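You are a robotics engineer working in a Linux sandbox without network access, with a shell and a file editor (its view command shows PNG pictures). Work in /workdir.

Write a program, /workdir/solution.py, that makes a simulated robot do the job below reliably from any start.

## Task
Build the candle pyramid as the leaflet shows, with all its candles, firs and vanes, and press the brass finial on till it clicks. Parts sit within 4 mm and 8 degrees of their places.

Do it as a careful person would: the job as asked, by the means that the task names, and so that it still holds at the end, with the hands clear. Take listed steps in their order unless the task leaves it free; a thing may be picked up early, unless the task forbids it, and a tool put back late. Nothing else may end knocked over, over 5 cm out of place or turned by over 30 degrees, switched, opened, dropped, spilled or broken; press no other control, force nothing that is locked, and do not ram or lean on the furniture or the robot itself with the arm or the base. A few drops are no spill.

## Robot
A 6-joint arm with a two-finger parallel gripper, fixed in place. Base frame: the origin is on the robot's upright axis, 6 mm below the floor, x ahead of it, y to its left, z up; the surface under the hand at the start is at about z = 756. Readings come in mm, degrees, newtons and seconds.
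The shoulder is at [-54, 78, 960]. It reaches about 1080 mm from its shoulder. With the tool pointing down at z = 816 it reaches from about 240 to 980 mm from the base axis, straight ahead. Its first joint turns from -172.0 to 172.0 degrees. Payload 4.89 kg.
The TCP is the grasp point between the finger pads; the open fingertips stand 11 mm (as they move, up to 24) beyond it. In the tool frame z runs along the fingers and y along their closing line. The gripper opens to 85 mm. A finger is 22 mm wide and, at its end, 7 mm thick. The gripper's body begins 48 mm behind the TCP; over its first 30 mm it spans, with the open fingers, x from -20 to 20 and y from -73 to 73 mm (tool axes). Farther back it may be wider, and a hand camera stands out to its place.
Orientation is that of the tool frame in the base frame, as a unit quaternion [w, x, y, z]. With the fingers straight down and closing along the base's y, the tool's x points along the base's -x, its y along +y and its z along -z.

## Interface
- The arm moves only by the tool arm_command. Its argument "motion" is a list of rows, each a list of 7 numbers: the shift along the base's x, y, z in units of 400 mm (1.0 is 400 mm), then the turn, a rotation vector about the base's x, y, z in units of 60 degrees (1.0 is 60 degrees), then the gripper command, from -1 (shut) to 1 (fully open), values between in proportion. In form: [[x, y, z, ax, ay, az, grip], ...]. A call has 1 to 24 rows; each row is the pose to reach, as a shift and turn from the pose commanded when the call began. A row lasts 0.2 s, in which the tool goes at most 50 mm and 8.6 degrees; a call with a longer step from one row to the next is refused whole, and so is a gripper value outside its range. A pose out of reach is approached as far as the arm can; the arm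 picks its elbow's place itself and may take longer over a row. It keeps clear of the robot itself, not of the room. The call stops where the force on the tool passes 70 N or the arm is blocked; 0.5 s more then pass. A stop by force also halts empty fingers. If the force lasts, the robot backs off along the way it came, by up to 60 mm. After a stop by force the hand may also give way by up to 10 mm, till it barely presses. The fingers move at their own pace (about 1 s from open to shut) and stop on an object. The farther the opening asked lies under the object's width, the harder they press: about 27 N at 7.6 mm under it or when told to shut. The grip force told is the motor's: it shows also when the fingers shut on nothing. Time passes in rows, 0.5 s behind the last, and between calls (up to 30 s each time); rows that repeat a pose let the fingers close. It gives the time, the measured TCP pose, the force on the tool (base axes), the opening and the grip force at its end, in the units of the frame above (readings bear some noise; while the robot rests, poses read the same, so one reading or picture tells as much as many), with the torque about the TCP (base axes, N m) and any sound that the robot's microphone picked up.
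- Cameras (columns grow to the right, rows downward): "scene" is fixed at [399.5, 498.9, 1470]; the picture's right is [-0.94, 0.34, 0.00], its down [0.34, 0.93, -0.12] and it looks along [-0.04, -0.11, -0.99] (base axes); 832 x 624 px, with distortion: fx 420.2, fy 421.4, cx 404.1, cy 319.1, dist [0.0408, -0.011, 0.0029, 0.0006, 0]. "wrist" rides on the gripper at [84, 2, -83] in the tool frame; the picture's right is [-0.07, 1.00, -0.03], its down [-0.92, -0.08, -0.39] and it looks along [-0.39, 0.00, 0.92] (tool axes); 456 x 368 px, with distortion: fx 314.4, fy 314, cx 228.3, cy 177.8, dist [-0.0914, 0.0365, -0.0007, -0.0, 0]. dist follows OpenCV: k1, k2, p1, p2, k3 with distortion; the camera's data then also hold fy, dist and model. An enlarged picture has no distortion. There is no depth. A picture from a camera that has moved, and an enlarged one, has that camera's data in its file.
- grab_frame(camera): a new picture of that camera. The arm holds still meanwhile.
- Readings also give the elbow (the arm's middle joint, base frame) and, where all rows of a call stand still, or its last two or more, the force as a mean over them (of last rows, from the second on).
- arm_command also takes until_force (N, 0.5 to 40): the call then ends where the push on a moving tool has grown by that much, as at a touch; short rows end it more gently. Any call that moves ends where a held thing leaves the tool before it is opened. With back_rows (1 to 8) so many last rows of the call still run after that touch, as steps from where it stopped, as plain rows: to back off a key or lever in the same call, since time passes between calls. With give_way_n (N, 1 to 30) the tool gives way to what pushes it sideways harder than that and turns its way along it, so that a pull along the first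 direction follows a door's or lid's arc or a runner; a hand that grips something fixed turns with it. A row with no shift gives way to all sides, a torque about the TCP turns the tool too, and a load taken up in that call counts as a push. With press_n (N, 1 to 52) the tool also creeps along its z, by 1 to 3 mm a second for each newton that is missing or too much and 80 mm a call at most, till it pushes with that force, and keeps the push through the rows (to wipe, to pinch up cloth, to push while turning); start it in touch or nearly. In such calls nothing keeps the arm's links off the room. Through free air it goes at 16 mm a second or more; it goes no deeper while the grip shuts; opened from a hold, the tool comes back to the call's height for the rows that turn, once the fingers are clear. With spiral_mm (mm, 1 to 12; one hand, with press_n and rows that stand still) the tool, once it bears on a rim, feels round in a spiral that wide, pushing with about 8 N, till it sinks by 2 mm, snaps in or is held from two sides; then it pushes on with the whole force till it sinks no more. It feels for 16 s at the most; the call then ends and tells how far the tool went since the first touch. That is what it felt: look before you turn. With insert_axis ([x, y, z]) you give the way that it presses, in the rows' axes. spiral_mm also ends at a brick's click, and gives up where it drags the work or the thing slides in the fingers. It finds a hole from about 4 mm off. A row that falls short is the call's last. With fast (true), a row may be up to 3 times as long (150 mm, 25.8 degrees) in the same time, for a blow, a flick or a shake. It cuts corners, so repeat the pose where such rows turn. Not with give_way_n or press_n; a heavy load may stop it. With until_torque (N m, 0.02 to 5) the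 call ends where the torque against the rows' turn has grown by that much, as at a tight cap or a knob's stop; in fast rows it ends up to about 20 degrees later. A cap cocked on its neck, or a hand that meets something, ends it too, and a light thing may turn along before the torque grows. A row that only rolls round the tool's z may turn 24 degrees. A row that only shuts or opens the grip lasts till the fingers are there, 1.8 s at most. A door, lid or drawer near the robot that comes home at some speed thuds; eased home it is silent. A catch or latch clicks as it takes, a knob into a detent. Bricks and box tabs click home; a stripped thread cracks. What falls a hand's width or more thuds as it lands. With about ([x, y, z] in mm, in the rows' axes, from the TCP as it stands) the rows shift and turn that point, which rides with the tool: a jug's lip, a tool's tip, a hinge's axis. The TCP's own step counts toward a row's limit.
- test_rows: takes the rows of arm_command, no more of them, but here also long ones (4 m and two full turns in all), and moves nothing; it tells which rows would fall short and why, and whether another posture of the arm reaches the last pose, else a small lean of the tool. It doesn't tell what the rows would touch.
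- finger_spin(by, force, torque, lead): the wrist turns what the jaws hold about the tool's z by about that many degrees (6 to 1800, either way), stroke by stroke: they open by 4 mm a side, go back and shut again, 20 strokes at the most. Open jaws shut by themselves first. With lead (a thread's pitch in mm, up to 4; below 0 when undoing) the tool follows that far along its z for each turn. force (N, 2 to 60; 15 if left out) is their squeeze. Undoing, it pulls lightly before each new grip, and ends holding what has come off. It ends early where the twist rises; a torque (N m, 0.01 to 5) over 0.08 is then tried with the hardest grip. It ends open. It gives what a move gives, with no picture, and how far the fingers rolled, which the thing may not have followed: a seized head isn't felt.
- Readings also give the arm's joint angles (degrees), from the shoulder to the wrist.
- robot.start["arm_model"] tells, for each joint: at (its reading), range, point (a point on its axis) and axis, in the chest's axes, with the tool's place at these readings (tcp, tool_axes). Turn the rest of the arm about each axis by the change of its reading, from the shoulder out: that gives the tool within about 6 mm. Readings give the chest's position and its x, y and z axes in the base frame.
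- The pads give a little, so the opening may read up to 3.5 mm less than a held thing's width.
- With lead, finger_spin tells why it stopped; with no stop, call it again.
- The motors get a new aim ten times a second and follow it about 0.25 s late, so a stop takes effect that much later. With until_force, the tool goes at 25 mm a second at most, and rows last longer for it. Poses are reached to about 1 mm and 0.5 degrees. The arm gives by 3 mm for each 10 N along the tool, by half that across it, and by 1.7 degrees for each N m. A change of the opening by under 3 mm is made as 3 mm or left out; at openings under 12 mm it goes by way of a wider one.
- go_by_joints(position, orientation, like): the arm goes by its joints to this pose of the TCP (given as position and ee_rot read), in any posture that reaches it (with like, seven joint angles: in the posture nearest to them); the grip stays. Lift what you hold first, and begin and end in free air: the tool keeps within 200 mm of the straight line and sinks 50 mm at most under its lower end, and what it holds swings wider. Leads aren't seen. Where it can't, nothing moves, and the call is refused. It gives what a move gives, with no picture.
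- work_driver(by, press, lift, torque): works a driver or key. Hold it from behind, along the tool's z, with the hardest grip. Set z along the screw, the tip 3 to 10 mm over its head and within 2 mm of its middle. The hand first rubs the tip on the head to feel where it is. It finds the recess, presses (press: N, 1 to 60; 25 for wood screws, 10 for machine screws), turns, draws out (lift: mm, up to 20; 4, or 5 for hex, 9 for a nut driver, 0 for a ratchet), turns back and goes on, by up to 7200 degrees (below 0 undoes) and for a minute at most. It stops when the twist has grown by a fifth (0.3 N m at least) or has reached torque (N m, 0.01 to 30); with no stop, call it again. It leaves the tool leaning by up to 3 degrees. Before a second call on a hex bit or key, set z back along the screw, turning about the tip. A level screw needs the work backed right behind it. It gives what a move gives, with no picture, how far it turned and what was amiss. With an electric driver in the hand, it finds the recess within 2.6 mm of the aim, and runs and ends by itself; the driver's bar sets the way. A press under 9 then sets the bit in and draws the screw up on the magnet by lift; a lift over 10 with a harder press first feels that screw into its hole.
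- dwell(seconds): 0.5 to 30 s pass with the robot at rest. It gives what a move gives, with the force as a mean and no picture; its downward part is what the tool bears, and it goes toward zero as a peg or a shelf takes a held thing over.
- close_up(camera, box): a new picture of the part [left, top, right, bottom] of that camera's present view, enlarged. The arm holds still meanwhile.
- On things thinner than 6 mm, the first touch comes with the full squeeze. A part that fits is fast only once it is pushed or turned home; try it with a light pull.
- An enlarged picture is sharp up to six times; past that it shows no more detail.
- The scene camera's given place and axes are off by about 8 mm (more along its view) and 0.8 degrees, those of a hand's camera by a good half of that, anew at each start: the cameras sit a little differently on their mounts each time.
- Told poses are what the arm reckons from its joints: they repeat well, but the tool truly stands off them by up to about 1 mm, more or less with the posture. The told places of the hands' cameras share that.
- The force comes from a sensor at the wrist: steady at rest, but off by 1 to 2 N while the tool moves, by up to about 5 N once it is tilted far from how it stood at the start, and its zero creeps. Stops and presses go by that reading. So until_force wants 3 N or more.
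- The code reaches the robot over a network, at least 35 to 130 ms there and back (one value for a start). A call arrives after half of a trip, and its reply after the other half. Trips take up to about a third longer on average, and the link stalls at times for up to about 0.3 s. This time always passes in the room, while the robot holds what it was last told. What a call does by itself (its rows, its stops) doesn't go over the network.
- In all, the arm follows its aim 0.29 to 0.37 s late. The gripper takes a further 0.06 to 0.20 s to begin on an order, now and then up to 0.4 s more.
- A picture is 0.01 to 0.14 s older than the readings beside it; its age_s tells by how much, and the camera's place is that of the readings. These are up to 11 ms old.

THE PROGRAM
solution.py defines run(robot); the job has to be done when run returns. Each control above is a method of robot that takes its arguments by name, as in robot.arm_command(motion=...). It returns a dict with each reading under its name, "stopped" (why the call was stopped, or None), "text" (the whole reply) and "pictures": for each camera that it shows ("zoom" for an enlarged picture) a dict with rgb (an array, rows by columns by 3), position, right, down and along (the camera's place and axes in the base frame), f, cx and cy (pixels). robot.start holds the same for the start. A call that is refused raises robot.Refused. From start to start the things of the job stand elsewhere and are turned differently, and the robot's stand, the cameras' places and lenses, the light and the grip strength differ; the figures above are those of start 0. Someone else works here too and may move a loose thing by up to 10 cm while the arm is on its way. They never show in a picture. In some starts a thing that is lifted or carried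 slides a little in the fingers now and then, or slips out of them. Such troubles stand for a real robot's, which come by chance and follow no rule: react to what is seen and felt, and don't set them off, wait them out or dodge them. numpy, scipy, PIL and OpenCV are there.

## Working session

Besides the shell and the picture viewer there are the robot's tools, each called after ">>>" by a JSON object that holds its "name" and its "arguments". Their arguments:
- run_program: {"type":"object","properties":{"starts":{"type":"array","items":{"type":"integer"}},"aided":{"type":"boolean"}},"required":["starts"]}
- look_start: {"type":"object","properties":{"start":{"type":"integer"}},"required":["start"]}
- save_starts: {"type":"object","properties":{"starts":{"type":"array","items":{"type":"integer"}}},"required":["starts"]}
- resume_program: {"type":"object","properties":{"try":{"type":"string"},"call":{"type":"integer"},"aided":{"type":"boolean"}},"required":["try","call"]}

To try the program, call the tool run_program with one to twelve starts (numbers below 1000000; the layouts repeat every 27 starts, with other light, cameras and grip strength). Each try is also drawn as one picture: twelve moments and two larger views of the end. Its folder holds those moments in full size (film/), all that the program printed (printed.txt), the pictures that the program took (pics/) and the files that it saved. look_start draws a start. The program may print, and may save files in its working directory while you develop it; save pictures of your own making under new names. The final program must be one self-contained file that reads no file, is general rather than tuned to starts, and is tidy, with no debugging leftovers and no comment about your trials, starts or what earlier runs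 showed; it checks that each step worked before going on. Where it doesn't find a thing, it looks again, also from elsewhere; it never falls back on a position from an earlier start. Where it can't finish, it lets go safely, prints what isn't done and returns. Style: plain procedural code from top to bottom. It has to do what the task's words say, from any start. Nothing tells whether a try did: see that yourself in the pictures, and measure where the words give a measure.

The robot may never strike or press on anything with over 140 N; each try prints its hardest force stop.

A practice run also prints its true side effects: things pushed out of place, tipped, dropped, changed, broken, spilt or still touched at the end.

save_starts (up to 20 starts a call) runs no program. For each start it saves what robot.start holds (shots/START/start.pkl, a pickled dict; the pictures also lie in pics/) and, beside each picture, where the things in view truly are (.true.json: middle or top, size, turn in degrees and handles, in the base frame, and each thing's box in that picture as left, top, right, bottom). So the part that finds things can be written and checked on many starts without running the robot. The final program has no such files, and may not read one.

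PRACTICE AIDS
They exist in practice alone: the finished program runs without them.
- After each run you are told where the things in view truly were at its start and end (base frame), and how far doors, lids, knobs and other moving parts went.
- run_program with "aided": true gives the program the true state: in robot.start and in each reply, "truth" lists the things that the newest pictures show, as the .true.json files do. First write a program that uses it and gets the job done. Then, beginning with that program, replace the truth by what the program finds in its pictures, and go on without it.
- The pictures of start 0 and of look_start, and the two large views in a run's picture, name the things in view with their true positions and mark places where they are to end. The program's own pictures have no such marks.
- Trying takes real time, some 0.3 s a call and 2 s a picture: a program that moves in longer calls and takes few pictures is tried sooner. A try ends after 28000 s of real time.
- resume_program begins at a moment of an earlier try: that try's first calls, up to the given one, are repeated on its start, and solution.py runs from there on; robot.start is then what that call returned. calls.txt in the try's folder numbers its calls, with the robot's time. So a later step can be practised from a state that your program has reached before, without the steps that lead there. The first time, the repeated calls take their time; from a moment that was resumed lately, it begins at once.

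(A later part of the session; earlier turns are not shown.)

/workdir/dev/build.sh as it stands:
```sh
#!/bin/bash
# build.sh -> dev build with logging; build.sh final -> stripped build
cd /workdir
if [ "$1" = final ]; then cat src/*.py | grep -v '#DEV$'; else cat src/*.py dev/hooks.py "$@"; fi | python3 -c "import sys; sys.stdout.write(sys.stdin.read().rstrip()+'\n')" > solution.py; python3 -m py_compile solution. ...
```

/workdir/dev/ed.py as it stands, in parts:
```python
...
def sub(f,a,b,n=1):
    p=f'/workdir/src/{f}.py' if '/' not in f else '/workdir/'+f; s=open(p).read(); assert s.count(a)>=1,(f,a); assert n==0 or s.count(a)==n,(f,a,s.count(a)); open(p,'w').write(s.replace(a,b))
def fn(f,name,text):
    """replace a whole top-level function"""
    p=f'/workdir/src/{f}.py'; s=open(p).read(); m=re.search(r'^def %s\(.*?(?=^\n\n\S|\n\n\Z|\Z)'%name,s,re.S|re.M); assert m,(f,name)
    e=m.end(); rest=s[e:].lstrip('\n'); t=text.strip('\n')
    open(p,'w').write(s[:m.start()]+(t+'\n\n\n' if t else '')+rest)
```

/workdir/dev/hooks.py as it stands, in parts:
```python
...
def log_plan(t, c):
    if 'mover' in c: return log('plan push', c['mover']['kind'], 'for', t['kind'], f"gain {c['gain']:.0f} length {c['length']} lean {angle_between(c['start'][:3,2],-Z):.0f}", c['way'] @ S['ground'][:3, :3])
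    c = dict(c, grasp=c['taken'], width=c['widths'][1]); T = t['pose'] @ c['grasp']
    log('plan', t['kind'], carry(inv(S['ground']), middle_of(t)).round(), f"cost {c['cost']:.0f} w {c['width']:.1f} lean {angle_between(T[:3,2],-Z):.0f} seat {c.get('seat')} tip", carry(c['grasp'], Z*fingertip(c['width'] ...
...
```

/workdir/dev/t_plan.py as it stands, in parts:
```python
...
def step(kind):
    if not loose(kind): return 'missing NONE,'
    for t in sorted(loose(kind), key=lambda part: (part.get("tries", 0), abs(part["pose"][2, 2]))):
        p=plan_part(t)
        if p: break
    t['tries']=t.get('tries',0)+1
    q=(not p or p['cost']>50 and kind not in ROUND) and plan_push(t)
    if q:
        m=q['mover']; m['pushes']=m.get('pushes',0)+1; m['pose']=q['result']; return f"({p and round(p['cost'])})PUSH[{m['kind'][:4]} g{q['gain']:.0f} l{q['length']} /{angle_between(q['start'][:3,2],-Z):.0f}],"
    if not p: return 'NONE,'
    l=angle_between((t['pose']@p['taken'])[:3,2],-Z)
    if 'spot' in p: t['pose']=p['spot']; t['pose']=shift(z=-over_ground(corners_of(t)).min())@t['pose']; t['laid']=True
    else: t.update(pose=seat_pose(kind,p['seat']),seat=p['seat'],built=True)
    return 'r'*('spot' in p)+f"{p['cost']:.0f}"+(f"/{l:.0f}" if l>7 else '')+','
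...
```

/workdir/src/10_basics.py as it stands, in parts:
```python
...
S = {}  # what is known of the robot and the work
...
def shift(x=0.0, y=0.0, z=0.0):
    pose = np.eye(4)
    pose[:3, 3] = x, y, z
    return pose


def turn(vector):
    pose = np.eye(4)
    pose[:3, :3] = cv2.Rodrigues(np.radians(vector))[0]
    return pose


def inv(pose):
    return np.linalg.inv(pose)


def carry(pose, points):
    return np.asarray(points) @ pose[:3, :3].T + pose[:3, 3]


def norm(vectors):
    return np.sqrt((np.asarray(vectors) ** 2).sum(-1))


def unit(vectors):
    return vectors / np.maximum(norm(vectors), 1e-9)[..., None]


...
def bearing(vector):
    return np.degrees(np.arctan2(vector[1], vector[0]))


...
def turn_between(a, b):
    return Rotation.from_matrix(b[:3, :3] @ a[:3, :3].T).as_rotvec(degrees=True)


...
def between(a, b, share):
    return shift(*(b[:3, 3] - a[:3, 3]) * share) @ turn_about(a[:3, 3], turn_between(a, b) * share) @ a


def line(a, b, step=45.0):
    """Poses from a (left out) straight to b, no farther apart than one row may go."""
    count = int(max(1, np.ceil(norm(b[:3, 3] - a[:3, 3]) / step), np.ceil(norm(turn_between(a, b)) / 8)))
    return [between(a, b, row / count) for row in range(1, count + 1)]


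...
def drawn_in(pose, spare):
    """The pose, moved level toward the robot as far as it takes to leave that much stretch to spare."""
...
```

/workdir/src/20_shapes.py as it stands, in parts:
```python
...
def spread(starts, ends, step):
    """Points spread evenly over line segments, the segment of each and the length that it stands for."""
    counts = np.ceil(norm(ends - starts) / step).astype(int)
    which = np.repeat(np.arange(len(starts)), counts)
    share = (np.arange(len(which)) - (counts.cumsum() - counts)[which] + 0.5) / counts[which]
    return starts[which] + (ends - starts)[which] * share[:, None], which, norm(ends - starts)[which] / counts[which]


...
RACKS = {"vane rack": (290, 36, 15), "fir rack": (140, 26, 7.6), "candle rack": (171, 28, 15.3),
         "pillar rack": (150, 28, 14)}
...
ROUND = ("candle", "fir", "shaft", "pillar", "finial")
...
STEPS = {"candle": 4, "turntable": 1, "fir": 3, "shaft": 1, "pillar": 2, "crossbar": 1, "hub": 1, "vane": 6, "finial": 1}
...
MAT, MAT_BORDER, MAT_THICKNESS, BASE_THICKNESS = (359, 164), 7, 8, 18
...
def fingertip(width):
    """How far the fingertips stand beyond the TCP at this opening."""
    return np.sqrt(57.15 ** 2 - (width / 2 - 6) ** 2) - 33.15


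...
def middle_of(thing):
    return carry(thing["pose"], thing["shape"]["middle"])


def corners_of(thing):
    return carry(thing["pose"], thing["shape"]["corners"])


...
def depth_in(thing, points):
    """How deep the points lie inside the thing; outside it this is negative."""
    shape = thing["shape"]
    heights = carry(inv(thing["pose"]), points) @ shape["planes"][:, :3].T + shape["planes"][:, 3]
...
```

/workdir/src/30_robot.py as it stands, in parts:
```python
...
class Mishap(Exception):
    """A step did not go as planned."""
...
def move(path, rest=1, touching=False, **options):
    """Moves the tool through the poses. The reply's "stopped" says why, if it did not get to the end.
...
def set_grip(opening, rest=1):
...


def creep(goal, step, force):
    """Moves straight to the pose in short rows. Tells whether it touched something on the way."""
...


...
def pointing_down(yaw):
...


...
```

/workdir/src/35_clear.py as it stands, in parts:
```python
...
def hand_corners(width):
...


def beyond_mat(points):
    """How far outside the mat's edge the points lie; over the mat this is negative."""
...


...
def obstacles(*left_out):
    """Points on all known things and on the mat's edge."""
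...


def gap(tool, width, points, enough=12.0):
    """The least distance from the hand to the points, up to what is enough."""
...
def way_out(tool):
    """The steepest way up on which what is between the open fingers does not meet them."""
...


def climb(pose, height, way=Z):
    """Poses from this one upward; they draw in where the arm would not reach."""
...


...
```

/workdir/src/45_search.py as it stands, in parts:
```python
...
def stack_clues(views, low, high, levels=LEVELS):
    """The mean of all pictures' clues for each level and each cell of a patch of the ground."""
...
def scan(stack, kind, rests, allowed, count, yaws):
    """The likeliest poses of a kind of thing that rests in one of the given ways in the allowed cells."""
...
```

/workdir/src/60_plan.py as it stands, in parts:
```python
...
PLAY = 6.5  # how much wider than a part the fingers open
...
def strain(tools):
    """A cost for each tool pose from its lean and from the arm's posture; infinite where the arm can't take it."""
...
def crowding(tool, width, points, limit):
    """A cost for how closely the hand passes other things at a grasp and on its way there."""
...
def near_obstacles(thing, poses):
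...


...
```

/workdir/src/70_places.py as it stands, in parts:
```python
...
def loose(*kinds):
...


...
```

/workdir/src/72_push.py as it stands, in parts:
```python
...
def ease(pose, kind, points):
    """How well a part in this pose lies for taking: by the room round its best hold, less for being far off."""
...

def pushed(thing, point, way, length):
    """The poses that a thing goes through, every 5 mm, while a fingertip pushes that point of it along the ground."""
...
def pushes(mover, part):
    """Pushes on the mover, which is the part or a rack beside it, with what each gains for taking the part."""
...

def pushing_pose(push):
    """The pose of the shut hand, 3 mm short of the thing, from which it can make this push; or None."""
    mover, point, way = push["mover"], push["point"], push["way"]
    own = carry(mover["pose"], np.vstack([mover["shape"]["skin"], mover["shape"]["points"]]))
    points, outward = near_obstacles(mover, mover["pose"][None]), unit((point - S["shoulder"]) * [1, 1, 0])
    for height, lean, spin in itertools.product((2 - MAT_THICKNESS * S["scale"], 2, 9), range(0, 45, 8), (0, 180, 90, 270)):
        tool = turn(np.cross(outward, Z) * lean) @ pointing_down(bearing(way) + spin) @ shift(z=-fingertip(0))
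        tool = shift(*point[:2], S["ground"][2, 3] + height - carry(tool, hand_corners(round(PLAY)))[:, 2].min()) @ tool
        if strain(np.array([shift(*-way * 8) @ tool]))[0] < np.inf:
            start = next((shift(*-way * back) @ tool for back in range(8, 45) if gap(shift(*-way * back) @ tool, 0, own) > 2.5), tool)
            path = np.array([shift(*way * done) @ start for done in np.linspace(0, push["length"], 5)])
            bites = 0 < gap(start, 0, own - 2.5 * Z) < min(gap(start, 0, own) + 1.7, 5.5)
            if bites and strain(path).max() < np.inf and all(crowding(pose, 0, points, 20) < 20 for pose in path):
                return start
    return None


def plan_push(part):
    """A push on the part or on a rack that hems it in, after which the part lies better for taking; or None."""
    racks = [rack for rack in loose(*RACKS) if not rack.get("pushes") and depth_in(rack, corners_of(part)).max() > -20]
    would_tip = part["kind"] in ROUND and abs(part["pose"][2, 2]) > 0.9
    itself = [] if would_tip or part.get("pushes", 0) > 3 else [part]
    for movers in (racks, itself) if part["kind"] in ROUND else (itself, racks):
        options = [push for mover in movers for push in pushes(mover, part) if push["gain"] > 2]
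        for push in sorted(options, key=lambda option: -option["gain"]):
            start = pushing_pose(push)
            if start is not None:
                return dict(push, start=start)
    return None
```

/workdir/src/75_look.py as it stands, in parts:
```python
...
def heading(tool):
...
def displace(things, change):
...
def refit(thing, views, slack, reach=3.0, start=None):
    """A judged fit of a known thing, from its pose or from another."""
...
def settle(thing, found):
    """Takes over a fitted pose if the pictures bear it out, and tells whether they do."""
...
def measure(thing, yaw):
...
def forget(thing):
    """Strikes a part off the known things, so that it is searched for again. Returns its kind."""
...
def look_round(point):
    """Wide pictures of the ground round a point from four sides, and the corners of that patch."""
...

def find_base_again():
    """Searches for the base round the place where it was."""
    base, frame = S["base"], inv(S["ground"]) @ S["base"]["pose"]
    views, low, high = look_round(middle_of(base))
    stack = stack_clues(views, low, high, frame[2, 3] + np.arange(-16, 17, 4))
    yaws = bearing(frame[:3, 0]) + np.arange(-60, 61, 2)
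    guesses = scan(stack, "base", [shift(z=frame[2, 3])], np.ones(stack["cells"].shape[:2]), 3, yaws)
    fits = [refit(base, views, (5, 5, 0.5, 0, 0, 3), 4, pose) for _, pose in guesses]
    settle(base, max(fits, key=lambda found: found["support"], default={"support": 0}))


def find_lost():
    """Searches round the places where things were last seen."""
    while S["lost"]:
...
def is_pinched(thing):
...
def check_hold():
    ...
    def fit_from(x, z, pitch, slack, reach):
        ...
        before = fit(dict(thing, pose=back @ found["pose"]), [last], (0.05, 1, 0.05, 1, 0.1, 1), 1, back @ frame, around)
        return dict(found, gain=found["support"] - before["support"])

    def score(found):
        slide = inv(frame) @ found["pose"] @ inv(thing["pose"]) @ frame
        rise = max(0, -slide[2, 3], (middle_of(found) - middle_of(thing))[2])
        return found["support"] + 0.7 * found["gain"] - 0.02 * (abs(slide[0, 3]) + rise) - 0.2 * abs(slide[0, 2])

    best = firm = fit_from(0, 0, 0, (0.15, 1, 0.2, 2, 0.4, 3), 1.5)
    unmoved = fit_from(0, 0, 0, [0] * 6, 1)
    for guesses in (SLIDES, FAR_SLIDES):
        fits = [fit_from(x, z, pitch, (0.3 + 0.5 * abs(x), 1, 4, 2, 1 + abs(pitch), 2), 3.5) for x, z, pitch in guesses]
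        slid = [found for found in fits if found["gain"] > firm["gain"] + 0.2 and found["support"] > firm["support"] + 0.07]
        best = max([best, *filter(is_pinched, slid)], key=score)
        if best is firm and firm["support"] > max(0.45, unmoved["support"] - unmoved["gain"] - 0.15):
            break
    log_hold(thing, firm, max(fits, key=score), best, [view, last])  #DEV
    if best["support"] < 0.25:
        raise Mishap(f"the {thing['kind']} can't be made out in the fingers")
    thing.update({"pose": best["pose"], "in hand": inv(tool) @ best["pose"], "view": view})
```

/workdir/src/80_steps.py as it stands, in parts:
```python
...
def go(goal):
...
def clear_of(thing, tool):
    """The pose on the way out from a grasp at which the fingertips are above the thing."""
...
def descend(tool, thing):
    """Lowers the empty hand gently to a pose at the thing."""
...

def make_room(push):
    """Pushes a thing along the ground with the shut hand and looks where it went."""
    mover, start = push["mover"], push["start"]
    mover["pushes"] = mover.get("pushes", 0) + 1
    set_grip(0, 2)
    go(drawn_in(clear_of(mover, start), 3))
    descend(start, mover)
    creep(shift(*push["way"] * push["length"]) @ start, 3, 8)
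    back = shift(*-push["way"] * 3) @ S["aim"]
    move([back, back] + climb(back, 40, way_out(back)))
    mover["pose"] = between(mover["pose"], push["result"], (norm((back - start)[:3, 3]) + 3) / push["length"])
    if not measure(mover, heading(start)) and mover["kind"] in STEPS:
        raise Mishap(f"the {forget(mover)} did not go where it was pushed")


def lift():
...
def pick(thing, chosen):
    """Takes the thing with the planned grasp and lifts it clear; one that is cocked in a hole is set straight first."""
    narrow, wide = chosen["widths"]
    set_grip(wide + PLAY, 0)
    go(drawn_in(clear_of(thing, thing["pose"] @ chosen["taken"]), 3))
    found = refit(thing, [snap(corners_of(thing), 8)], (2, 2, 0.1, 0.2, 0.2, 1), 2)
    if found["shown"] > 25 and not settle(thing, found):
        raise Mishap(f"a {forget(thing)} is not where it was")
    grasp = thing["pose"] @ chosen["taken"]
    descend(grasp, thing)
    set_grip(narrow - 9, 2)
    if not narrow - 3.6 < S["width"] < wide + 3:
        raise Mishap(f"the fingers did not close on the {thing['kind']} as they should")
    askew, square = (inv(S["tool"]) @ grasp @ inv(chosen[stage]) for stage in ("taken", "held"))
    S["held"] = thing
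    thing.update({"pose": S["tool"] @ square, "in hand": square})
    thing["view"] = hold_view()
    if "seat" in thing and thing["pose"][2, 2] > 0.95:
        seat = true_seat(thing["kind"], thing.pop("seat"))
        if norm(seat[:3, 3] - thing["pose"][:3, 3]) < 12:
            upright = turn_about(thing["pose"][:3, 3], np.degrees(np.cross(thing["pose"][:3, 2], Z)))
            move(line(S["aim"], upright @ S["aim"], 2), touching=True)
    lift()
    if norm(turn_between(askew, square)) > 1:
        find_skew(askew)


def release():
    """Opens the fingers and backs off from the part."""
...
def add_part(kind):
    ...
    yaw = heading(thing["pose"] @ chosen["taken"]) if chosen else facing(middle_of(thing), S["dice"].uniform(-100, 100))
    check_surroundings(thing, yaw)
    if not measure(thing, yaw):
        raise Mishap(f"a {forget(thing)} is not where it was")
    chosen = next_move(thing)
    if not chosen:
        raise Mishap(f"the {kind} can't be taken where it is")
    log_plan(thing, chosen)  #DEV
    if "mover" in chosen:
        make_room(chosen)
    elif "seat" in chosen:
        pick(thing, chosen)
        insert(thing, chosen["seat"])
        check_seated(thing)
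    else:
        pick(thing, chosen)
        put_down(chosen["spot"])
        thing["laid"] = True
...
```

```bash
cd /workdir && cat dev/ed.py && cat > /tmp/e5.py <<'P'
exec(open('/workdir/dev/ed.py').read())
fn('80_steps','lift','''def lift(unloaded):
    """Lifts the held part clear. One that sticks fast is left where it is, since the mat would come up with it."""
    start, kind = S["aim"], S["held"]["kind"]
    for _ in range(3):
        stopped = creep(drawn_in(shift(z=22) @ start, 2), 2.5, 8)
        if (unloaded - S["force"])[2] > 8:
            move(line(S["aim"], start, 2.5), touching=True)
            release()
            raise Mishap(f"a {kind} sticks fast where it stands")
        if not stopped:
            return
''')
sub('80_steps','''    grasp = thing["pose"] @ chosen["taken"]
    descend''','''    grasp, unloaded = thing["pose"] @ chosen["taken"], S["force"]
    descend''')
sub('80_steps','    lift()\n','    lift(unloaded)\n')
fn('80_steps','make_room','''def make_room(thing, push):
    """Pushes a part along the ground with the shut hand and looks where it went."""
    start = push["start"]
    thing["pushes"] = thing.get("pushes", 0) + 1
    set_grip(0, 2)
    go(drawn_in(clear_of(thing, start), 3))
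    descend(start, thing)
    creep(shift(*push["way"] * push["length"]) @ start, 3, 8)
    back = shift(*-push["way"] * 3) @ S["aim"]
    move([back, back] + climb(back, 40, way_out(back)))
    thing["pose"] = between(thing["pose"], push["result"], (norm((back - start)[:3, 3]) + 3) / push["length"])
    if not measure(thing, heading(start)):
        raise Mishap(f"the {forget(thing)} did not go where it was pushed")
''')
sub('80_steps','''    if "mover" in chosen:
        make_room(chosen)''','''    if "way" in chosen:
        make_room(thing, chosen)''')
fn('72_push','pushes','''def pushes(part):
    """Pushes on the part from all sides, with what each gains for taking it."""
    outline = corners_of(part)[ConvexHull(corners_of(part)[:, :2]).vertices] * [1, 1, 0]
    points, sides, _ = spread(outline, np.roll(outline, -1, 0), 15)
    in_way, fixed = near_obstacles(part, part["pose"][None]), obstacles(part)
    fixed = fixed[norm(fixed - middle_of(part)) < part["shape"]["radius"] + 110]
    now, off_mat = ease(part["pose"], part["kind"], fixed), max(0, beyond_mat(middle_of(part)) + 15)
    for point, way in zip(points, np.cross(Z, unit(np.roll(outline, -1, 0) - outline))[sides]):
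        for count, pose in enumerate(pushed(part, point, way, 70 if part["kind"] == "crossbar" else 25), 1):
            if (depth_in(dict(part, pose=pose), in_way).max(initial=0) > 2.5 or norm(turn_between(part["pose"], pose)) > 35
                    or beyond_mat(carry(pose, part["shape"]["middle"])) > off_mat):
                break
            yield {"gain": ease(pose, part["kind"], fixed) - now - 0.3 * count, "point": point, "way": way,
                   "length": 5 * count + 3, "result": pose}
''')
fn('72_push','pushing_pose','''def pushing_pose(part, push):
    """The pose of the shut hand, 3 mm short of the part, from which it can make this push; or None."""
    point, way = push["point"], push["way"]
    own = carry(part["pose"], np.vstack([part["shape"]["skin"], part["shape"]["points"]]))
    points, outward = near_obstacles(part, part["pose"][None]), unit((point - S["shoulder"]) * [1, 1, 0])
    for height, lean, spin in itertools.product((2 - MAT_THICKNESS * S["scale"], 2, 9), range(0, 45, 8), (0, 180, 90, 270)):
        tool = turn(np.cross(outward, Z) * lean) @ pointing_down(bearing(way) + spin) @ shift(z=-fingertip(0))
        tool = shift(*point[:2], S["ground"][2, 3] + height - carry(tool, hand_corners(round(PLAY)))[:, 2].min()) @ tool
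        if strain(np.array([shift(*-way * 8) @ tool]))[0] < np.inf:
            start = next((shift(*-way * back) @ tool for back in range(8, 45) if gap(shift(*-way * back) @ tool, 0, own) > 2.5), tool)
            path = np.array([shift(*way * done) @ start for done in np.linspace(0, push["length"], 5)])
            bites = 0 < gap(start, 0, own - 2.5 * Z) < min(gap(start, 0, own) + 1.7, 5.5)
            if bites and strain(path).max() < np.inf and all(crowding(pose, 0, points, 20) < 20 for pose in path):
                return start
    return None
''')
fn('72_push','plan_push','''def plan_push(part):
    """A push after which the part lies better for taking; or None."""
    would_tip = part["kind"] in ROUND and abs(part["pose"][2, 2]) > 0.9
    if would_tip or part.get("pushes", 0) > 3:
        return None
    for push in sorted((push for push in pushes(part) if push["gain"] > 2), key=lambda option: -option["gain"]):
        start = pushing_pose(part, push)
        if start is not None:
            return dict(push, start=start)
    return None
''')
fn('75_look','find_base_again','''def find_base_again():
    """Searches for the base round the place where it was. The mat and what is on it are taken to have gone with it."""
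    base, frame = S["base"], inv(S["ground"]) @ S["base"]["pose"]
    views, low, high = look_round(middle_of(base))
    stack = stack_clues(views, low, high, frame[2, 3] + np.arange(-16, 17, 4))
    yaws = bearing(frame[:3, 0]) + np.arange(-60, 61, 2)
    guesses = scan(stack, "base", [shift(z=frame[2, 3])], np.ones(stack["cells"].shape[:2]), 3, yaws)
    fits = [refit(base, views, (5, 5, 0.5, 0, 0, 3), 4, pose) for _, pose in guesses]
    if settle(base, max(fits, key=lambda found: found["support"], default={"support": 0})):
        on_mat = [thing for thing in loose(*STEPS, *RACKS) if beyond_mat(middle_of(thing)) < 0]
        displace(on_mat, base["pose"] @ inv(S["ground"] @ frame))
        S["ground"] = base["pose"] @ inv(frame)
''')
P
python3 /tmp/e5.py && sed -i "s/if 'mover' in c: return log('plan push', c\['mover'\]\['kind'\], 'for', t\['kind'\]/if 'way' in c: return log('plan push', t['kind']/" dev/hooks.py && dev/build.sh && cat dev/t_hold.py dev/t_plan.py && grep -n "mover" -r src dev/*.py
```

```text
import re
def sub(f,a,b,n=1):
    p=f'/workdir/src/{f}.py' if '/' not in f else '/workdir/'+f; s=open(p).read(); assert s.count(a)>=1,(f,a); assert n==0 or s.count(a)==n,(f,a,s.count(a)); open(p,'w').write(s.replace(a,b))
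def fn(f,name,text):
    """replace a whole top-level function"""
    p=f'/workdir/src/{f}.py'; s=open(p).read(); m=re.search(r'^def %s\(.*?(?=^\n\n\S|\n\n\Z|\Z)'%name,s,re.S|re.M); assert m,(f,name)
    e=m.end(); rest=s[e:].lstrip('\n'); t=text.strip('\n')
    open(p,'w').write(s[:m.start()]+(t+'\n\n\n' if t else '')+rest)
1992 solution.py
"""t_hold.py RUN[:n..] ; old dumps: pairs of checks serve as each other's reference"""
exec(open('/workdir/dev/v.py').read())
def delta(a, b, R=np.eye(3)): return f"d{((middle_of(b)-middle_of(a))@R).round(1)} r{(turn_between(a['pose'], b['pose'])@R).round(1)} s{b['support']:.2f} g{b['gain']:.2f}"
def job(a):
    global log_hold,hold_view
    run,*ks=a.split(':'); out=[]; prev=None; stats=[]
    def log_hold(t,firm,slid,f,views):
        R=S['tool'][:3,:3]; stats.append((firm['support'],firm['gain'],slid['gain']-firm['gain']))
        if ks or f is not firm or firm['gain']<-.2 or firm['support']<.33: out.append(f"{run[-3:]} {k} {t['kind']} {delta(t,firm,R)} | "+(delta(t,slid,R) if f is firm else 'SLID '+delta(t,f,R)))
    def test(d,ref,pose):
        global hold_view
        v=d['views'][0]; S.update(held=d['me'],tool=v.get('hand',v['tool']),width=v['width'],things=d['things']); hold_view=lambda:v; d['me'].update(view=dict(ref,hand=ref.get('hand',ref['tool'])),pose=pose)
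        try: check_hold()
        except Mishap as e: out.append(str(e))
    for k in ks or range(1,len(glob.glob(f'/workdir/runs/{run}*/d/*.pkl'))+1):
        d=getd(run,k)
        if d['tag']=='hold':
            if len(d['views'])>1: test(d,d['views'][1],d['before']['pose'])
            elif prev and abs(d['before']['in hand']-prev['before']['in hand']@inv(prev['before']['pose'])@prev['found']['pose']).max()<.01:
                h=prev['before']['in hand']; test(d,prev['views'][0],d['views'][0]['tool']@h); k=f'{k}rev'; test(prev,d['views'][0],prev['before']['pose'])
            prev=d
    st=np.array(stats); return '\n'.join(out+[f'{run} n{len(st)} support {np.percentile(st[:,0],[5,50])} gain {np.percentile(st[:,1],[5,95])} diff {np.percentile(st[:,2],[50,95])}'])
print('\n'.join(pmap(job,sys.argv[1:])))
exec(open('/workdir/dev/lib.py').read())
def step(kind):
    if not loose(kind): return 'missing NONE,'
    for t in sorted(loose(kind), key=lambda part: (part.get("tries", 0), abs(part["pose"][2, 2]))):
        p=plan_part(t)
        if p: break
    t['tries']=t.get('tries',0)+1
    q=(not p or p['cost']>50 and kind not in ROUND) and plan_push(t)
    if q:
        m=q['mover']; m['pushes']=m.get('pushes',0)+1; m['pose']=q['result']; return f"({p and round(p['cost'])})PUSH[{m['kind'][:4]} g{q['gain']:.0f} l{q['length']} /{angle_between(q['start'][:3,2],-Z):.0f}],"
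    if not p: return 'NONE,'
    l=angle_between((t['pose']@p['taken'])[:3,2],-Z)
    if 'spot' in p: t['pose']=p['spot']; t['pose']=shift(z=-over_ground(corners_of(t)).min())@t['pose']; t['laid']=True
    else: t.update(pose=seat_pose(kind,p['seat']),seat=p['seat'],built=True)
    return 'r'*('spot' in p)+f"{p['cost']:.0f}"+(f"/{l:.0f}" if l>7 else '')+','
def one(s):
    D=loads(s); S.update(dice=np.random.default_rng(0),setbacks=0,held=None); msg=f'{s}({s%27})'; t0=time.time()
    for f in (grasps,hand_boxes,hand_corners): f.cache_clear()
    for kind in STEPS:
        if kind=='crossbar':
            msg+=' F:'
            for _ in range(3):
                if not finial_ready() and not msg.endswith('NONE,'): msg+=step('finial')
        msg+=' '+kind[:3]+':'
        for _ in range(STEPS[kind]+3):
            if loose(kind) and not msg.endswith('NONE,'): msg+=step(kind)
        for t in loose(kind): n=free_seats(kind)[0]; t.update(pose=seat_pose(kind,n),seat=n,built=True); msg+='!'
    print(msg+f' t{time.time()-t0:.0f}',flush=True)
if sys.argv[0].endswith('t_plan.py'): pmap(one,[int(a) for a in sys.argv[1:]] or range(108,135))
dev/t_plan.py:10:        m=q['mover']; m['pushes']=m.get('pushes',0)+1; m['pose']=q['result']; return f"({p and round(p['cost'])})PUSH[{m['kind'][:4]} g{q['gain']:.0f} l{q['length']} /{angle_between(q['start'][:3,2],-Z):.0f}],"
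```

```bash
cd /workdir && export OMP_NUM_THREADS=1; sed -i "s/m=q\['mover'\]/m=t/" dev/t_plan.py; cat dev/lib.py | head -70; time python3 dev/t_hold.py 017_start180 017_start174 017_start165 017_start187 2>&1 | cut -c1-200
```

```text
import glob,pickle,json,time,sys,os
for _f in sorted(glob.glob('/workdir/src/*.py')): exec(compile(open(_f).read(),_f,'exec'))
np.set_printoptions(suppress=True,linewidth=200,precision=2)
def load(start):
    D=pickle.load(open(sorted(glob.glob(f'/workdir/runs/*_start{start}/survey.pkl'))[-1],'rb')); S.clear(); S.update(D['S']); return D
def mont(ims,cols,w=456,out='/workdir/dev/a.png',names=None):
    ims=[cv2.resize(i,(w,int(i.shape[0]*w/i.shape[1])),interpolation=cv2.INTER_AREA) for i in ims]; h=max(i.shape[0] for i in ims)
    M=np.zeros((h*(-(-len(ims)//cols)),w*cols,3),np.uint8)
    for k,i in enumerate(ims):
        i=np.ascontiguousarray(i); cv2.putText(i,str(names[k] if names else k),(3,12),0,0.42,(255,255,0),1,cv2.LINE_AA)
        M[h*(k//cols):h*(k//cols)+i.shape[0],w*(k%cols):w*(k%cols+1)]=i
    cv2.imwrite(out,M[...,::-1])
def loadc(start):
    """calibrated survey"""
    D=pickle.load(open(f'/workdir/cache/c{start}.pkl','rb')); S.clear(); S.update(D['S']); [v.update(distance=330) for v in D['V']+D['B']]; return D
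def pmap(f,xs):
    import multiprocessing as mp
    cv2.setNumThreads(1)
    with mp.Pool(2) as p: return p.map(f,xs,1)
def overlay(view,things,around=(),k=2,crop=None):
    im=cv2.resize(view['rgb'],None,fx=k,fy=k,interpolation=cv2.INTER_CUBIC)
    for t in things:
        ch,tr=visible_edges(view,t,[a for a in around if a is not t],500)
        for p,w in zip(project(view,carry(t['pose'],t['shape']['points'][ch]))[0],tr):
            cv2.circle(im,tuple((((p+.5)*k-.5)*16).astype(int).tolist()),12,(0,255,0) if w==1 else (0,255,255),-1,cv2.LINE_AA,4)
    if crop is not None:
        p=project(view,corners_of(crop))[0]*k; c=(p.min(0)+p.max(0))/2; r=int(np.ptp(p,axis=0).max()*.6+8*k)
        im=cv2.getRectSubPix(im,(2*r,2*r),tuple(np.clip(c,0,np.array(im.shape[1::-1])-1).tolist()))
    return im
shapes=make_shapes
def loads(start):
    D=loadc(start); S.update(pickle.load(open(f'/workdir/cache/s{start}.pkl','rb'))); return D
def best_views(V,t,n):
    ok=[v for v in V if in_picture(v,project(v,middle_of(t)[None])[0],20)[0] and not hidden(v,middle_of(t)[None],[])[0]]
    return sorted(ok,key=lambda v:norm(v['eye'][:3,3]-middle_of(t)))[:n]
def upto(s,kind):
    D=loads(s); S.update(dice=np.random.default_rng(0),setbacks=0,held=None)
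    for f in (grasps,hand_boxes,hand_corners): f.cache_clear()
    for k in STEPS:
        if k==kind: break
        for n,t in enumerate(loose(k)): t.update(pose=seat_pose(k,n),seat=n,built=True)
    return D
def desc(g): T=g['tool']; return f"c{g['cost']:.0f} p{np.degrees(np.arcsin(T[0,2])):.0f} r{np.degrees(np.arctan2(T[1,2],-T[2,2])):.0f} tip{carry(T,Z*fingertip(g['width'])).round(1)} w{g['width']:.1f}"
def why(t,poses,G=None,n=4,stage='taken'):
    pts=near_obstacles(t,poses); R=[]
    for g in G or grasps(t['kind']):
        g=dict(g[stage],cost=g['cost'])
        T=poses@g['tool']; c=strain(T)
        for k in np.flatnonzero(c<np.inf):
            w=g['width']; cs=carry(T[k],np.vstack([hand_corners(round(w)),hand_corners(round(w+PLAY))])); gr=over_ground(cs).min()
            if gr<0: R.append((gr-1,gr,0,0,0,g,T[k])); continue
            b=pts[pts[:,2]>cs[:,2].min()]
            a=min(gap(T[k],w,pts),gap(T[k],w+PLAY,pts)); room=min(gap(shift(*way_out(T[k])*r)@T[k],w+PLAY,b) for r in (0,12,28,50,80)) if a>0 else 0
            ag=arm_gap(T[k],b) if room>0 else 0
            R.append((min(gr,a,room,ag/10)+.01*min(gr,2),gr,a,room,ag,g,T[k]))
    print(' reachable',len(R))
    for r in sorted(R,key=lambda r:-r[0])[:n]: print('  ground %.1f gap %.1f room %.1f arm %.0f'%r[1:5],desc(r[5]),'lean %.0f'%angle_between(r[6][:3,2],-Z))
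180 23 candle d[0.2 0.1 0.1] r[-0.2  0.6  0.1] s0.43 g-0.23 | SLID d[-0.3  0.1  2.3] r[-0.1  0.1  0. ] s0.79 g0.44
180 76 finial d[-0.5 -0.7 -0.4] r[ 1.6  0.  -0.8] s0.23 g-0.11 | SLID d[-0.2 -0.1 -1.2] r[-0.  51.4  0.1] s0.78 g0.68
180 91 crossbar d[0.1 0.8 0.1] r[-0.7 -0.7 -0.1] s0.57 g-0.11 | SLID d[0.9 0.1 2.3] r[ 0.4  0.6 -0. ] s0.76 g0.36
180 111 vane d[-0.  -0.2 -0. ] r[ 0.2 -0.   0. ] s0.17 g-0.36 | SLID d[-0.1 -0.2  4.2] r[0.7 2.8 0.3] s0.57 g0.45
180 119 vane d[0.1 0.3 0.3] r[0.  0.2 0. ] s0.34 g-0.12 | SLID d[0.5 0.4 1.8] r[0.5 2.7 0.2] s0.58 g0.32
180 126 vane d[ 0.2 -1.9  0.2] r[0.6 0.1 2.2] s0.32 g-0.14 | SLID d[-1.5 -2.1  5.6] r[0.  2.7 2.1] s0.47 g0.30
180 159 finial d[ 0.6 -0.4  0.5] r[ 0.2 -0.  -0.2] s0.38 g0.16 | SLID d[ 0.1 -0.   1.5] r[ 0.6 36.  -0.9] s0.84 g0.68
017_start180 n54 support [0.33 0.64] gain [-0.13  0.17] diff [0.05 0.57]
017_start174 n46 support [0.5  0.62] gain [-0.11  0.14] diff [0.02 0.09]
165 146 vane d[-0.2 -0.6 -0.2] r[-0.  -0.2  0.8] s0.53 g-0.14 | SLID d[-2.4 -0.6 -1.2] r[  0.  -10.6   0.4] s0.68 g0.06
017_start165 n44 support [0.53 0.72] gain [-0.1   0.19] diff [0.05 0.13]
187 139 vane d[-0.1  0.4 -0.2] r[ 0.7 -0.1  0.3] s0.45 g-0.12 | SLID d[-2.5  0.3 -2.9] r[ -0.1 -12.7   0.3] s0.67 g0.15
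017_start187 n38 support [0.47 0.65] gain [-0.12  0.21] diff [0.05 0.15]
real	0m35.315s
user	1m1.149s
sys	0m0.612s
```

```bash
cd /workdir && export OMP_NUM_THREADS=1; grep -v "  mv" runs/017_start165/log.txt | grep -A6 -B4 "#146" | cut -c1-220; grep -v "  mv" runs/017_start187/log.txt | grep -A6 -B4 "#139" | cut -c1-220; python3 dev/v.py 017_start165 4 400 146 146r 017_start187 139 139r;  time python3 dev/t_plan.py 111 133 128 121 117 116 126 2>&1 | cut -c1-250
```

```text
[1680|2374|c1024] ===== vane
[1691|2383|c1030] #144 fit vane 2 d[-1.81  1.29  0.13] r[-0.9 -0.1 -0.1] s0.81 m0.81 n101 tilt3.5 z16.1
[1691|2384|c1030] plan vane [-251.  120.   15.] cost 31 w 11.4 lean 24 seat 4 tip [7.8 0.  9. ]
[1694|2387|c1033] #145 fit vane 1 d[ 0.25  0.17 -0.02] r[-0.  -0.1  0. ] s0.81 m0.81 n54 tilt3.6 z16.2
[1702|2398|c1039] #146 hold d[-0.15 -0.52 -0.26] r[ 0.2 -0.3  0.7] s0.53 g-0.14 | slid d[-0.42 -0.73 -0.27] r[-0.2 -1.9  1. ] s0.60 g-0.02 
[1707|2404|c1043] #147 fit hub 2 d[-0.83  0.24 -0.42] r[-0.   0.2  0.6] s0.69 m0.69 n111 tilt3.3 z151.7
[1709|2406|c1045] #148 hold d[-0.1  -0.05 -0.15] r[-0.4 -0.2 -0.3] s0.56 g-0.07 | slid d[-0.52 -0.09  0.14] r[-0.6 -0.8 -0.1] s0.59 g-0.01 
[1722|2435|c1058] insert vane [0. 0.] got [-0.61  0.04 -1.01]
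[1730|2446|c1065] #149 fit hub 2 d[ 0.07 -0.08 -0.19] r[ 0.1 -2.7  0.5] s0.61 m0.61 n106 tilt0.8 z151.4
[1730|2447|c1065] #150 fit vane 2 d[-0.77 -0.58 -1.24] r[ 0.4 -2.7  0.4] s0.73 m0.73 n101 tilt2.7 z168.8
[1730|2447|c1065] seated vane [-0.17  0.19  1.12] tilt 3.2 yaw -176.9
[1310|1701|c936] ===== vane
[1323|1712|c943] #137 fit vane 2 d[-0.33 -0.67 -0.62] r[-0.9  0.3 -0.3] s0.79 m0.79 n101 tilt3.6 z15.8
[1323|1714|c943] plan vane [-246.  118.   14.] cost 30 w 11.2 lean 24 seat 5 tip [7.2 0.  7.6]
[1327|1717|c946] #138 fit vane 1 d[ 0.14 -0.11  0.  ] r[-0.  -0.   0.1] s0.78 m0.78 n53 tilt3.6 z15.8
[1335|1728|c952] #139 hold d[-0.17  0.42 -0.3 ] r[ 0.7 -0.2  0.2] s0.47 g-0.12 | slid d[-0.48  0.45  2.88] r[0.8 4.7 0.1] s0.53 g0.07 
[1345|1740|c957] #140 fit hub 2 d[-0.26  0.16 -0.19] r[-0.1  0.1  0.1] s0.64 m0.64 n112 tilt0.3 z151.3
[1347|1742|c959] #141 hold d[-0.04  0.22 -0.27] r[ 0.  -0.3 -0.5] s0.56 g0.05 | slid d[ 0.17  0.08 -0.64] r[ 0.6 -0.5 -0.2] s0.60 g0.07 
[1360|1762|c972] insert vane [0. 0.] got [ 0.08 -0.49 -1.09]
[1368|1772|c979] #142 fit hub 2 d[ 1.15 -0.08  0.18] r[ 0.3  3.1 -0.6] s0.60 m0.60 n106 tilt2.8 z151.5
[1368|1772|c979] #143 fit vane 2 d[ 1.2  -0.1  -3.41] r[ 0.   6.2 -0.4] s0.75 m0.75 n101 tilt6.2 z167.5
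[1368|1772|c979] seated vane [-0.22  0.04  1.08] tilt 3.5 yaw -0.1
133(25) can:3,3,3,4, tur:4, fir:13,11,11, sha:8/10, pil:6,5, F:(None)PUSH[fini g9 l23 /16],r22/12,r42/40, cro:(None)PUSH[cros g10 l63 /32],r35/14,6, hub:7, van:10,15,26,26,30/13,30/13, fin:9, t34
111(3) can:3,3,4,3, tur:4, fir:46/24,10,10, sha:3, pil:5,5, F:r70/31,r41/35, cro:7, hub:7, van:21/30,15,25/13,25,27,27, fin:9, t34
121(13) can:4,3,3,3, tur:4, fir:10,11,11, sha:2, pil:5,5, F:r24/31,r40/50, cro:8, hub:7, van:11,12,27,27,31/13,31/13, fin:9, t20
128(20) can:3,3,3,3, tur:4, fir:11,13,11, sha:3, pil:5,5, F:r71/48,r40/50, cro:8, hub:10/10, van:32/20,45/17,27,27,30/24,31/24, fin:9, t23
117(9) can:3,3,3,3, tur:4, fir:10,10,10, sha:3, pil:5,5, F:r42/32,r45/40, cro:17/20, hub:8, van:r41/23,19/32,11,25/14,26,27,38/42, fin:9, t36
116(8) can:3,3,8,3, tur:4, fir:17,11,11, sha:3, pil:5,5, F:r12,r42/35, cro:11/10, hub:7, van:r72/32,18/31,11,26,27,30/23,r77/42,42/37, fin:9, t63
126(18) can:3,3,3,3, tur:4, fir:10,11,11, sha:7/10, pil:5,5, F:r17/24,r41/35, cro:(55)PUSH[cros g15 l63 /32],14/13, hub:7, van:20/34,10,21,22,22,22, fin:8, t30
real	2m1.289s
user	3m54.096s
sys	0m4.805s
```

View /workdir/dev/a.png

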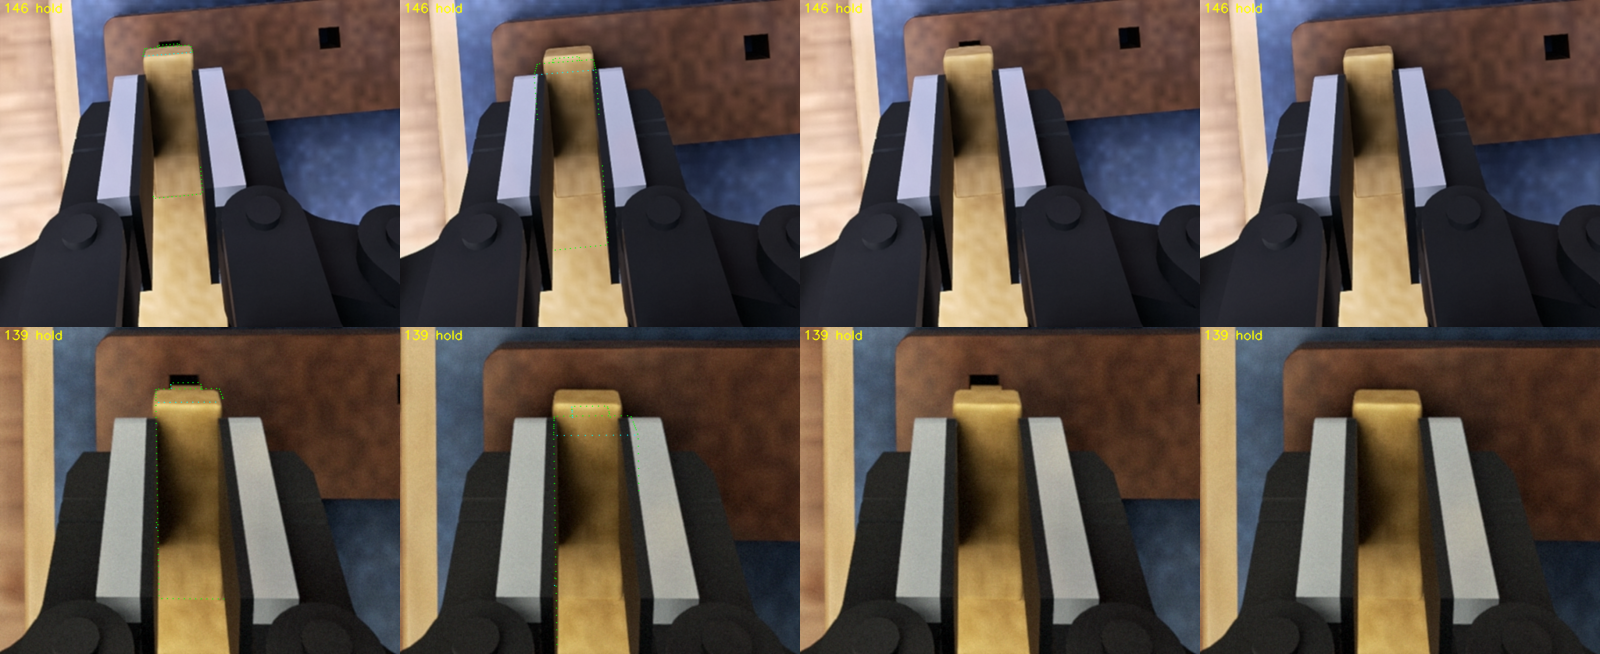

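```bash
cd /workdir && export OMP_NUM_THREADS=1; python3 dev/t_hold.py $(ls runs | grep -E "^01[567]_" | grep -v "start180\|start174\|start165\|start187") 2>&1 | cut -c1-200
```

```text
015_start135 n8 support [0.77 0.78] gain [-0.03  0.07] diff [0.01 0.04]
136 5 candle d[0.1 0.4 0.1] r[-0.   0.3  0.1] s0.37 g-0.36 | SLID d[0.2 0.5 2.3] r[0.  0.2 0. ] s0.77 g0.44
136 75 finial d[0.1 0.5 0. ] r[-0.1 -0.   0. ] s0.23 g-0.48 | SLID d[-0.8  0.3  1.1] r[  0.4 -32.5   0.6] s0.82 g0.63
136 95rev vane d[-0.1 -1.7 -0.3] r[-2.1 -0.3  4.2] s0.20 g-0.10 | d[-0.9 -0.5 -1.2] r[-5.1 -0.9  3.2] s0.43 g0.02
the vane can't be made out in the fingers
015_start136 n44 support [0.35 0.64] gain [-0.14  0.14] diff [0.02 0.17]
015_start138 n30 support [0.71 0.78] gain [-0.08  0.06] diff [0.01 0.04]
139 35 turntable d[ 0.1 -0.1  0. ] r[ 0.  -0.   0.3] s0.29 g-0.62 | SLID d[ 0.1 -0.   7.8] r[ 0.4  0.2 -0.9] s0.90 g0.72
139 102rev vane d[-0.1 -0.1 -0.1] r[-1.  -0.   0.5] s0.42 g-0.20 | d[-0.2 -0.1  0.6] r[-0.8  1.3  0.5] s0.48 g-0.14
139 109 vane d[0.2 0.2 0.4] r[ 0.1  0.2 -0.6] s0.30 g-0.17 | SLID d[ 0.1 -0.8  1.6] r[-0.1  0.8  0.7] s0.50 g0.13
139 126 vane d[ 0.   0.5 -0.1] r[ 0.2 -0.2 -0.5] s0.41 g-0.03 | SLID d[ 4.6  1.3 -0.8] r[  0.4 -19.7  -1.1] s0.52 g0.19
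015_start139 n42 support [0.37 0.61] gain [-0.17  0.22] diff [0.01 0.29]
015_start144 n8 support [0.59 0.64] gain [-0.05  0.08] diff [0.02 0.06]
015_start149 n44 support [0.45 0.68] gain [-0.1   0.12] diff [0.02 0.1 ]
015_start153 n26 support [0.51 0.66] gain [-0.06  0.09] diff [0.02 0.07]
155 144 vane d[-0.  -0.2 -0. ] r[-0.3  0.   0.5] s0.03 g-0.28 | SLID d[-2.6  0.2  0.2] r[-0.4  1.   0.1] s0.61 g0.15
155 144rev vane d[ 0.  -0.2  0. ] r[-0.4  0.   0.6] s0.30 g0.16 | d[-4.7  0.1  1.4] r[ -0.8 -13.3   0.4] s0.60 g0.18
015_start155 n42 support [0.46 0.67] gain [-0.11  0.12] diff [0.02 0.34]
016_start119 n8 support [0.59 0.69] gain [-0.03  0.08] diff [0.03 0.09]
016_start122 n8 support [0.52 0.6 ] gain [-0.06  0.15] diff [0.01 0.07]
016_start127 n12 support [0.38 0.55] gain [-0.04  0.11] diff [0.04 0.09]
016_start134 n8 support [0.38 0.7 ] gain [-0.04  0.03] diff [0.01 0.09]
017_start162 n26 support [0.65 0.74] gain [-0.03  0.14] diff [0.03 0.08]
017_start170 n6 support [0.7  0.74] gain [0.02 0.21] diff [0.08 0.13]
017_start171 n29 support [0.71 0.78] gain [-0.11  0.21] diff [0.03 0.08]
017_start182 n30 support [0.62 0.76] gain [-0.09  0.19] diff [0.04 0.11]
```

```bash
cd /workdir && export OMP_NUM_THREADS=1; cat > /tmp/e6.py <<'P'
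exec(open('/workdir/dev/ed.py').read())
sub('75_look','''    best = firm = fit_from(0, 0, 0, (0.15''','''    def has_slid(found):
        doubt = 0.2 + min(0.15, 0.015 * norm(turn_between(firm["pose"], found["pose"])))
        return found["gain"] > firm["gain"] + doubt and found["support"] > firm["support"] + 0.07 and is_pinched(found)

    best = firm = fit_from(0, 0, 0, (0.15''')
sub('75_look','''        slid = [found for found in fits if found["gain"] > firm["gain"] + 0.2 and found["support"] > firm["support"] + 0.07]
        best = max([best, *filter(is_pinched, slid)], key=score)''','''        best = max([best, *filter(has_slid, fits)], key=score)''')
P
python3 /tmp/e6.py; python3 dev/t_hold.py 017_start180 017_start165 017_start187 015_start139 015_start155 2>&1 | grep SLID | cut -c1-200; dev/build.sh
```

```text
180 23 candle d[0.2 0.1 0.1] r[-0.2  0.6  0.1] s0.43 g-0.23 | SLID d[-0.3  0.1  2.3] r[-0.1  0.1  0. ] s0.79 g0.44
180 76 finial d[-0.5 -0.7 -0.4] r[ 1.6  0.  -0.8] s0.23 g-0.11 | SLID d[-0.2 -0.1 -1.2] r[-0.  51.4  0.1] s0.78 g0.68
180 91 crossbar d[0.1 0.8 0.1] r[-0.7 -0.7 -0.1] s0.57 g-0.11 | SLID d[0.9 0.1 2.3] r[ 0.4  0.6 -0. ] s0.76 g0.36
180 111 vane d[-0.  -0.2 -0. ] r[ 0.2 -0.   0. ] s0.17 g-0.36 | SLID d[-0.1 -0.2  4.2] r[0.7 2.8 0.3] s0.57 g0.45
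180 119 vane d[0.1 0.3 0.3] r[0.  0.2 0. ] s0.34 g-0.12 | SLID d[0.5 0.4 1.8] r[0.5 2.7 0.2] s0.58 g0.32
180 126 vane d[ 0.2 -1.9  0.2] r[0.6 0.1 2.2] s0.32 g-0.14 | SLID d[-1.5 -2.1  5.6] r[0.  2.7 2.1] s0.47 g0.30
180 159 finial d[ 0.6 -0.4  0.5] r[ 0.2 -0.  -0.2] s0.38 g0.16 | SLID d[ 0.1 -0.   1.5] r[ 0.6 36.  -0.9] s0.84 g0.68
139 35 turntable d[ 0.1 -0.1  0. ] r[ 0.  -0.   0.3] s0.29 g-0.62 | SLID d[ 0.1 -0.   7.8] r[ 0.4  0.2 -0.9] s0.90 g0.72
139 109 vane d[0.2 0.2 0.4] r[ 0.1  0.2 -0.6] s0.30 g-0.17 | SLID d[ 0.1 -0.8  1.6] r[-0.1  0.8  0.7] s0.50 g0.13
155 144 vane d[-0.  -0.2 -0. ] r[-0.3  0.   0.5] s0.03 g-0.28 | SLID d[-2.6  0.2  0.2] r[-0.4  1.   0.1] s0.61 g0.15
1995 solution.py
```

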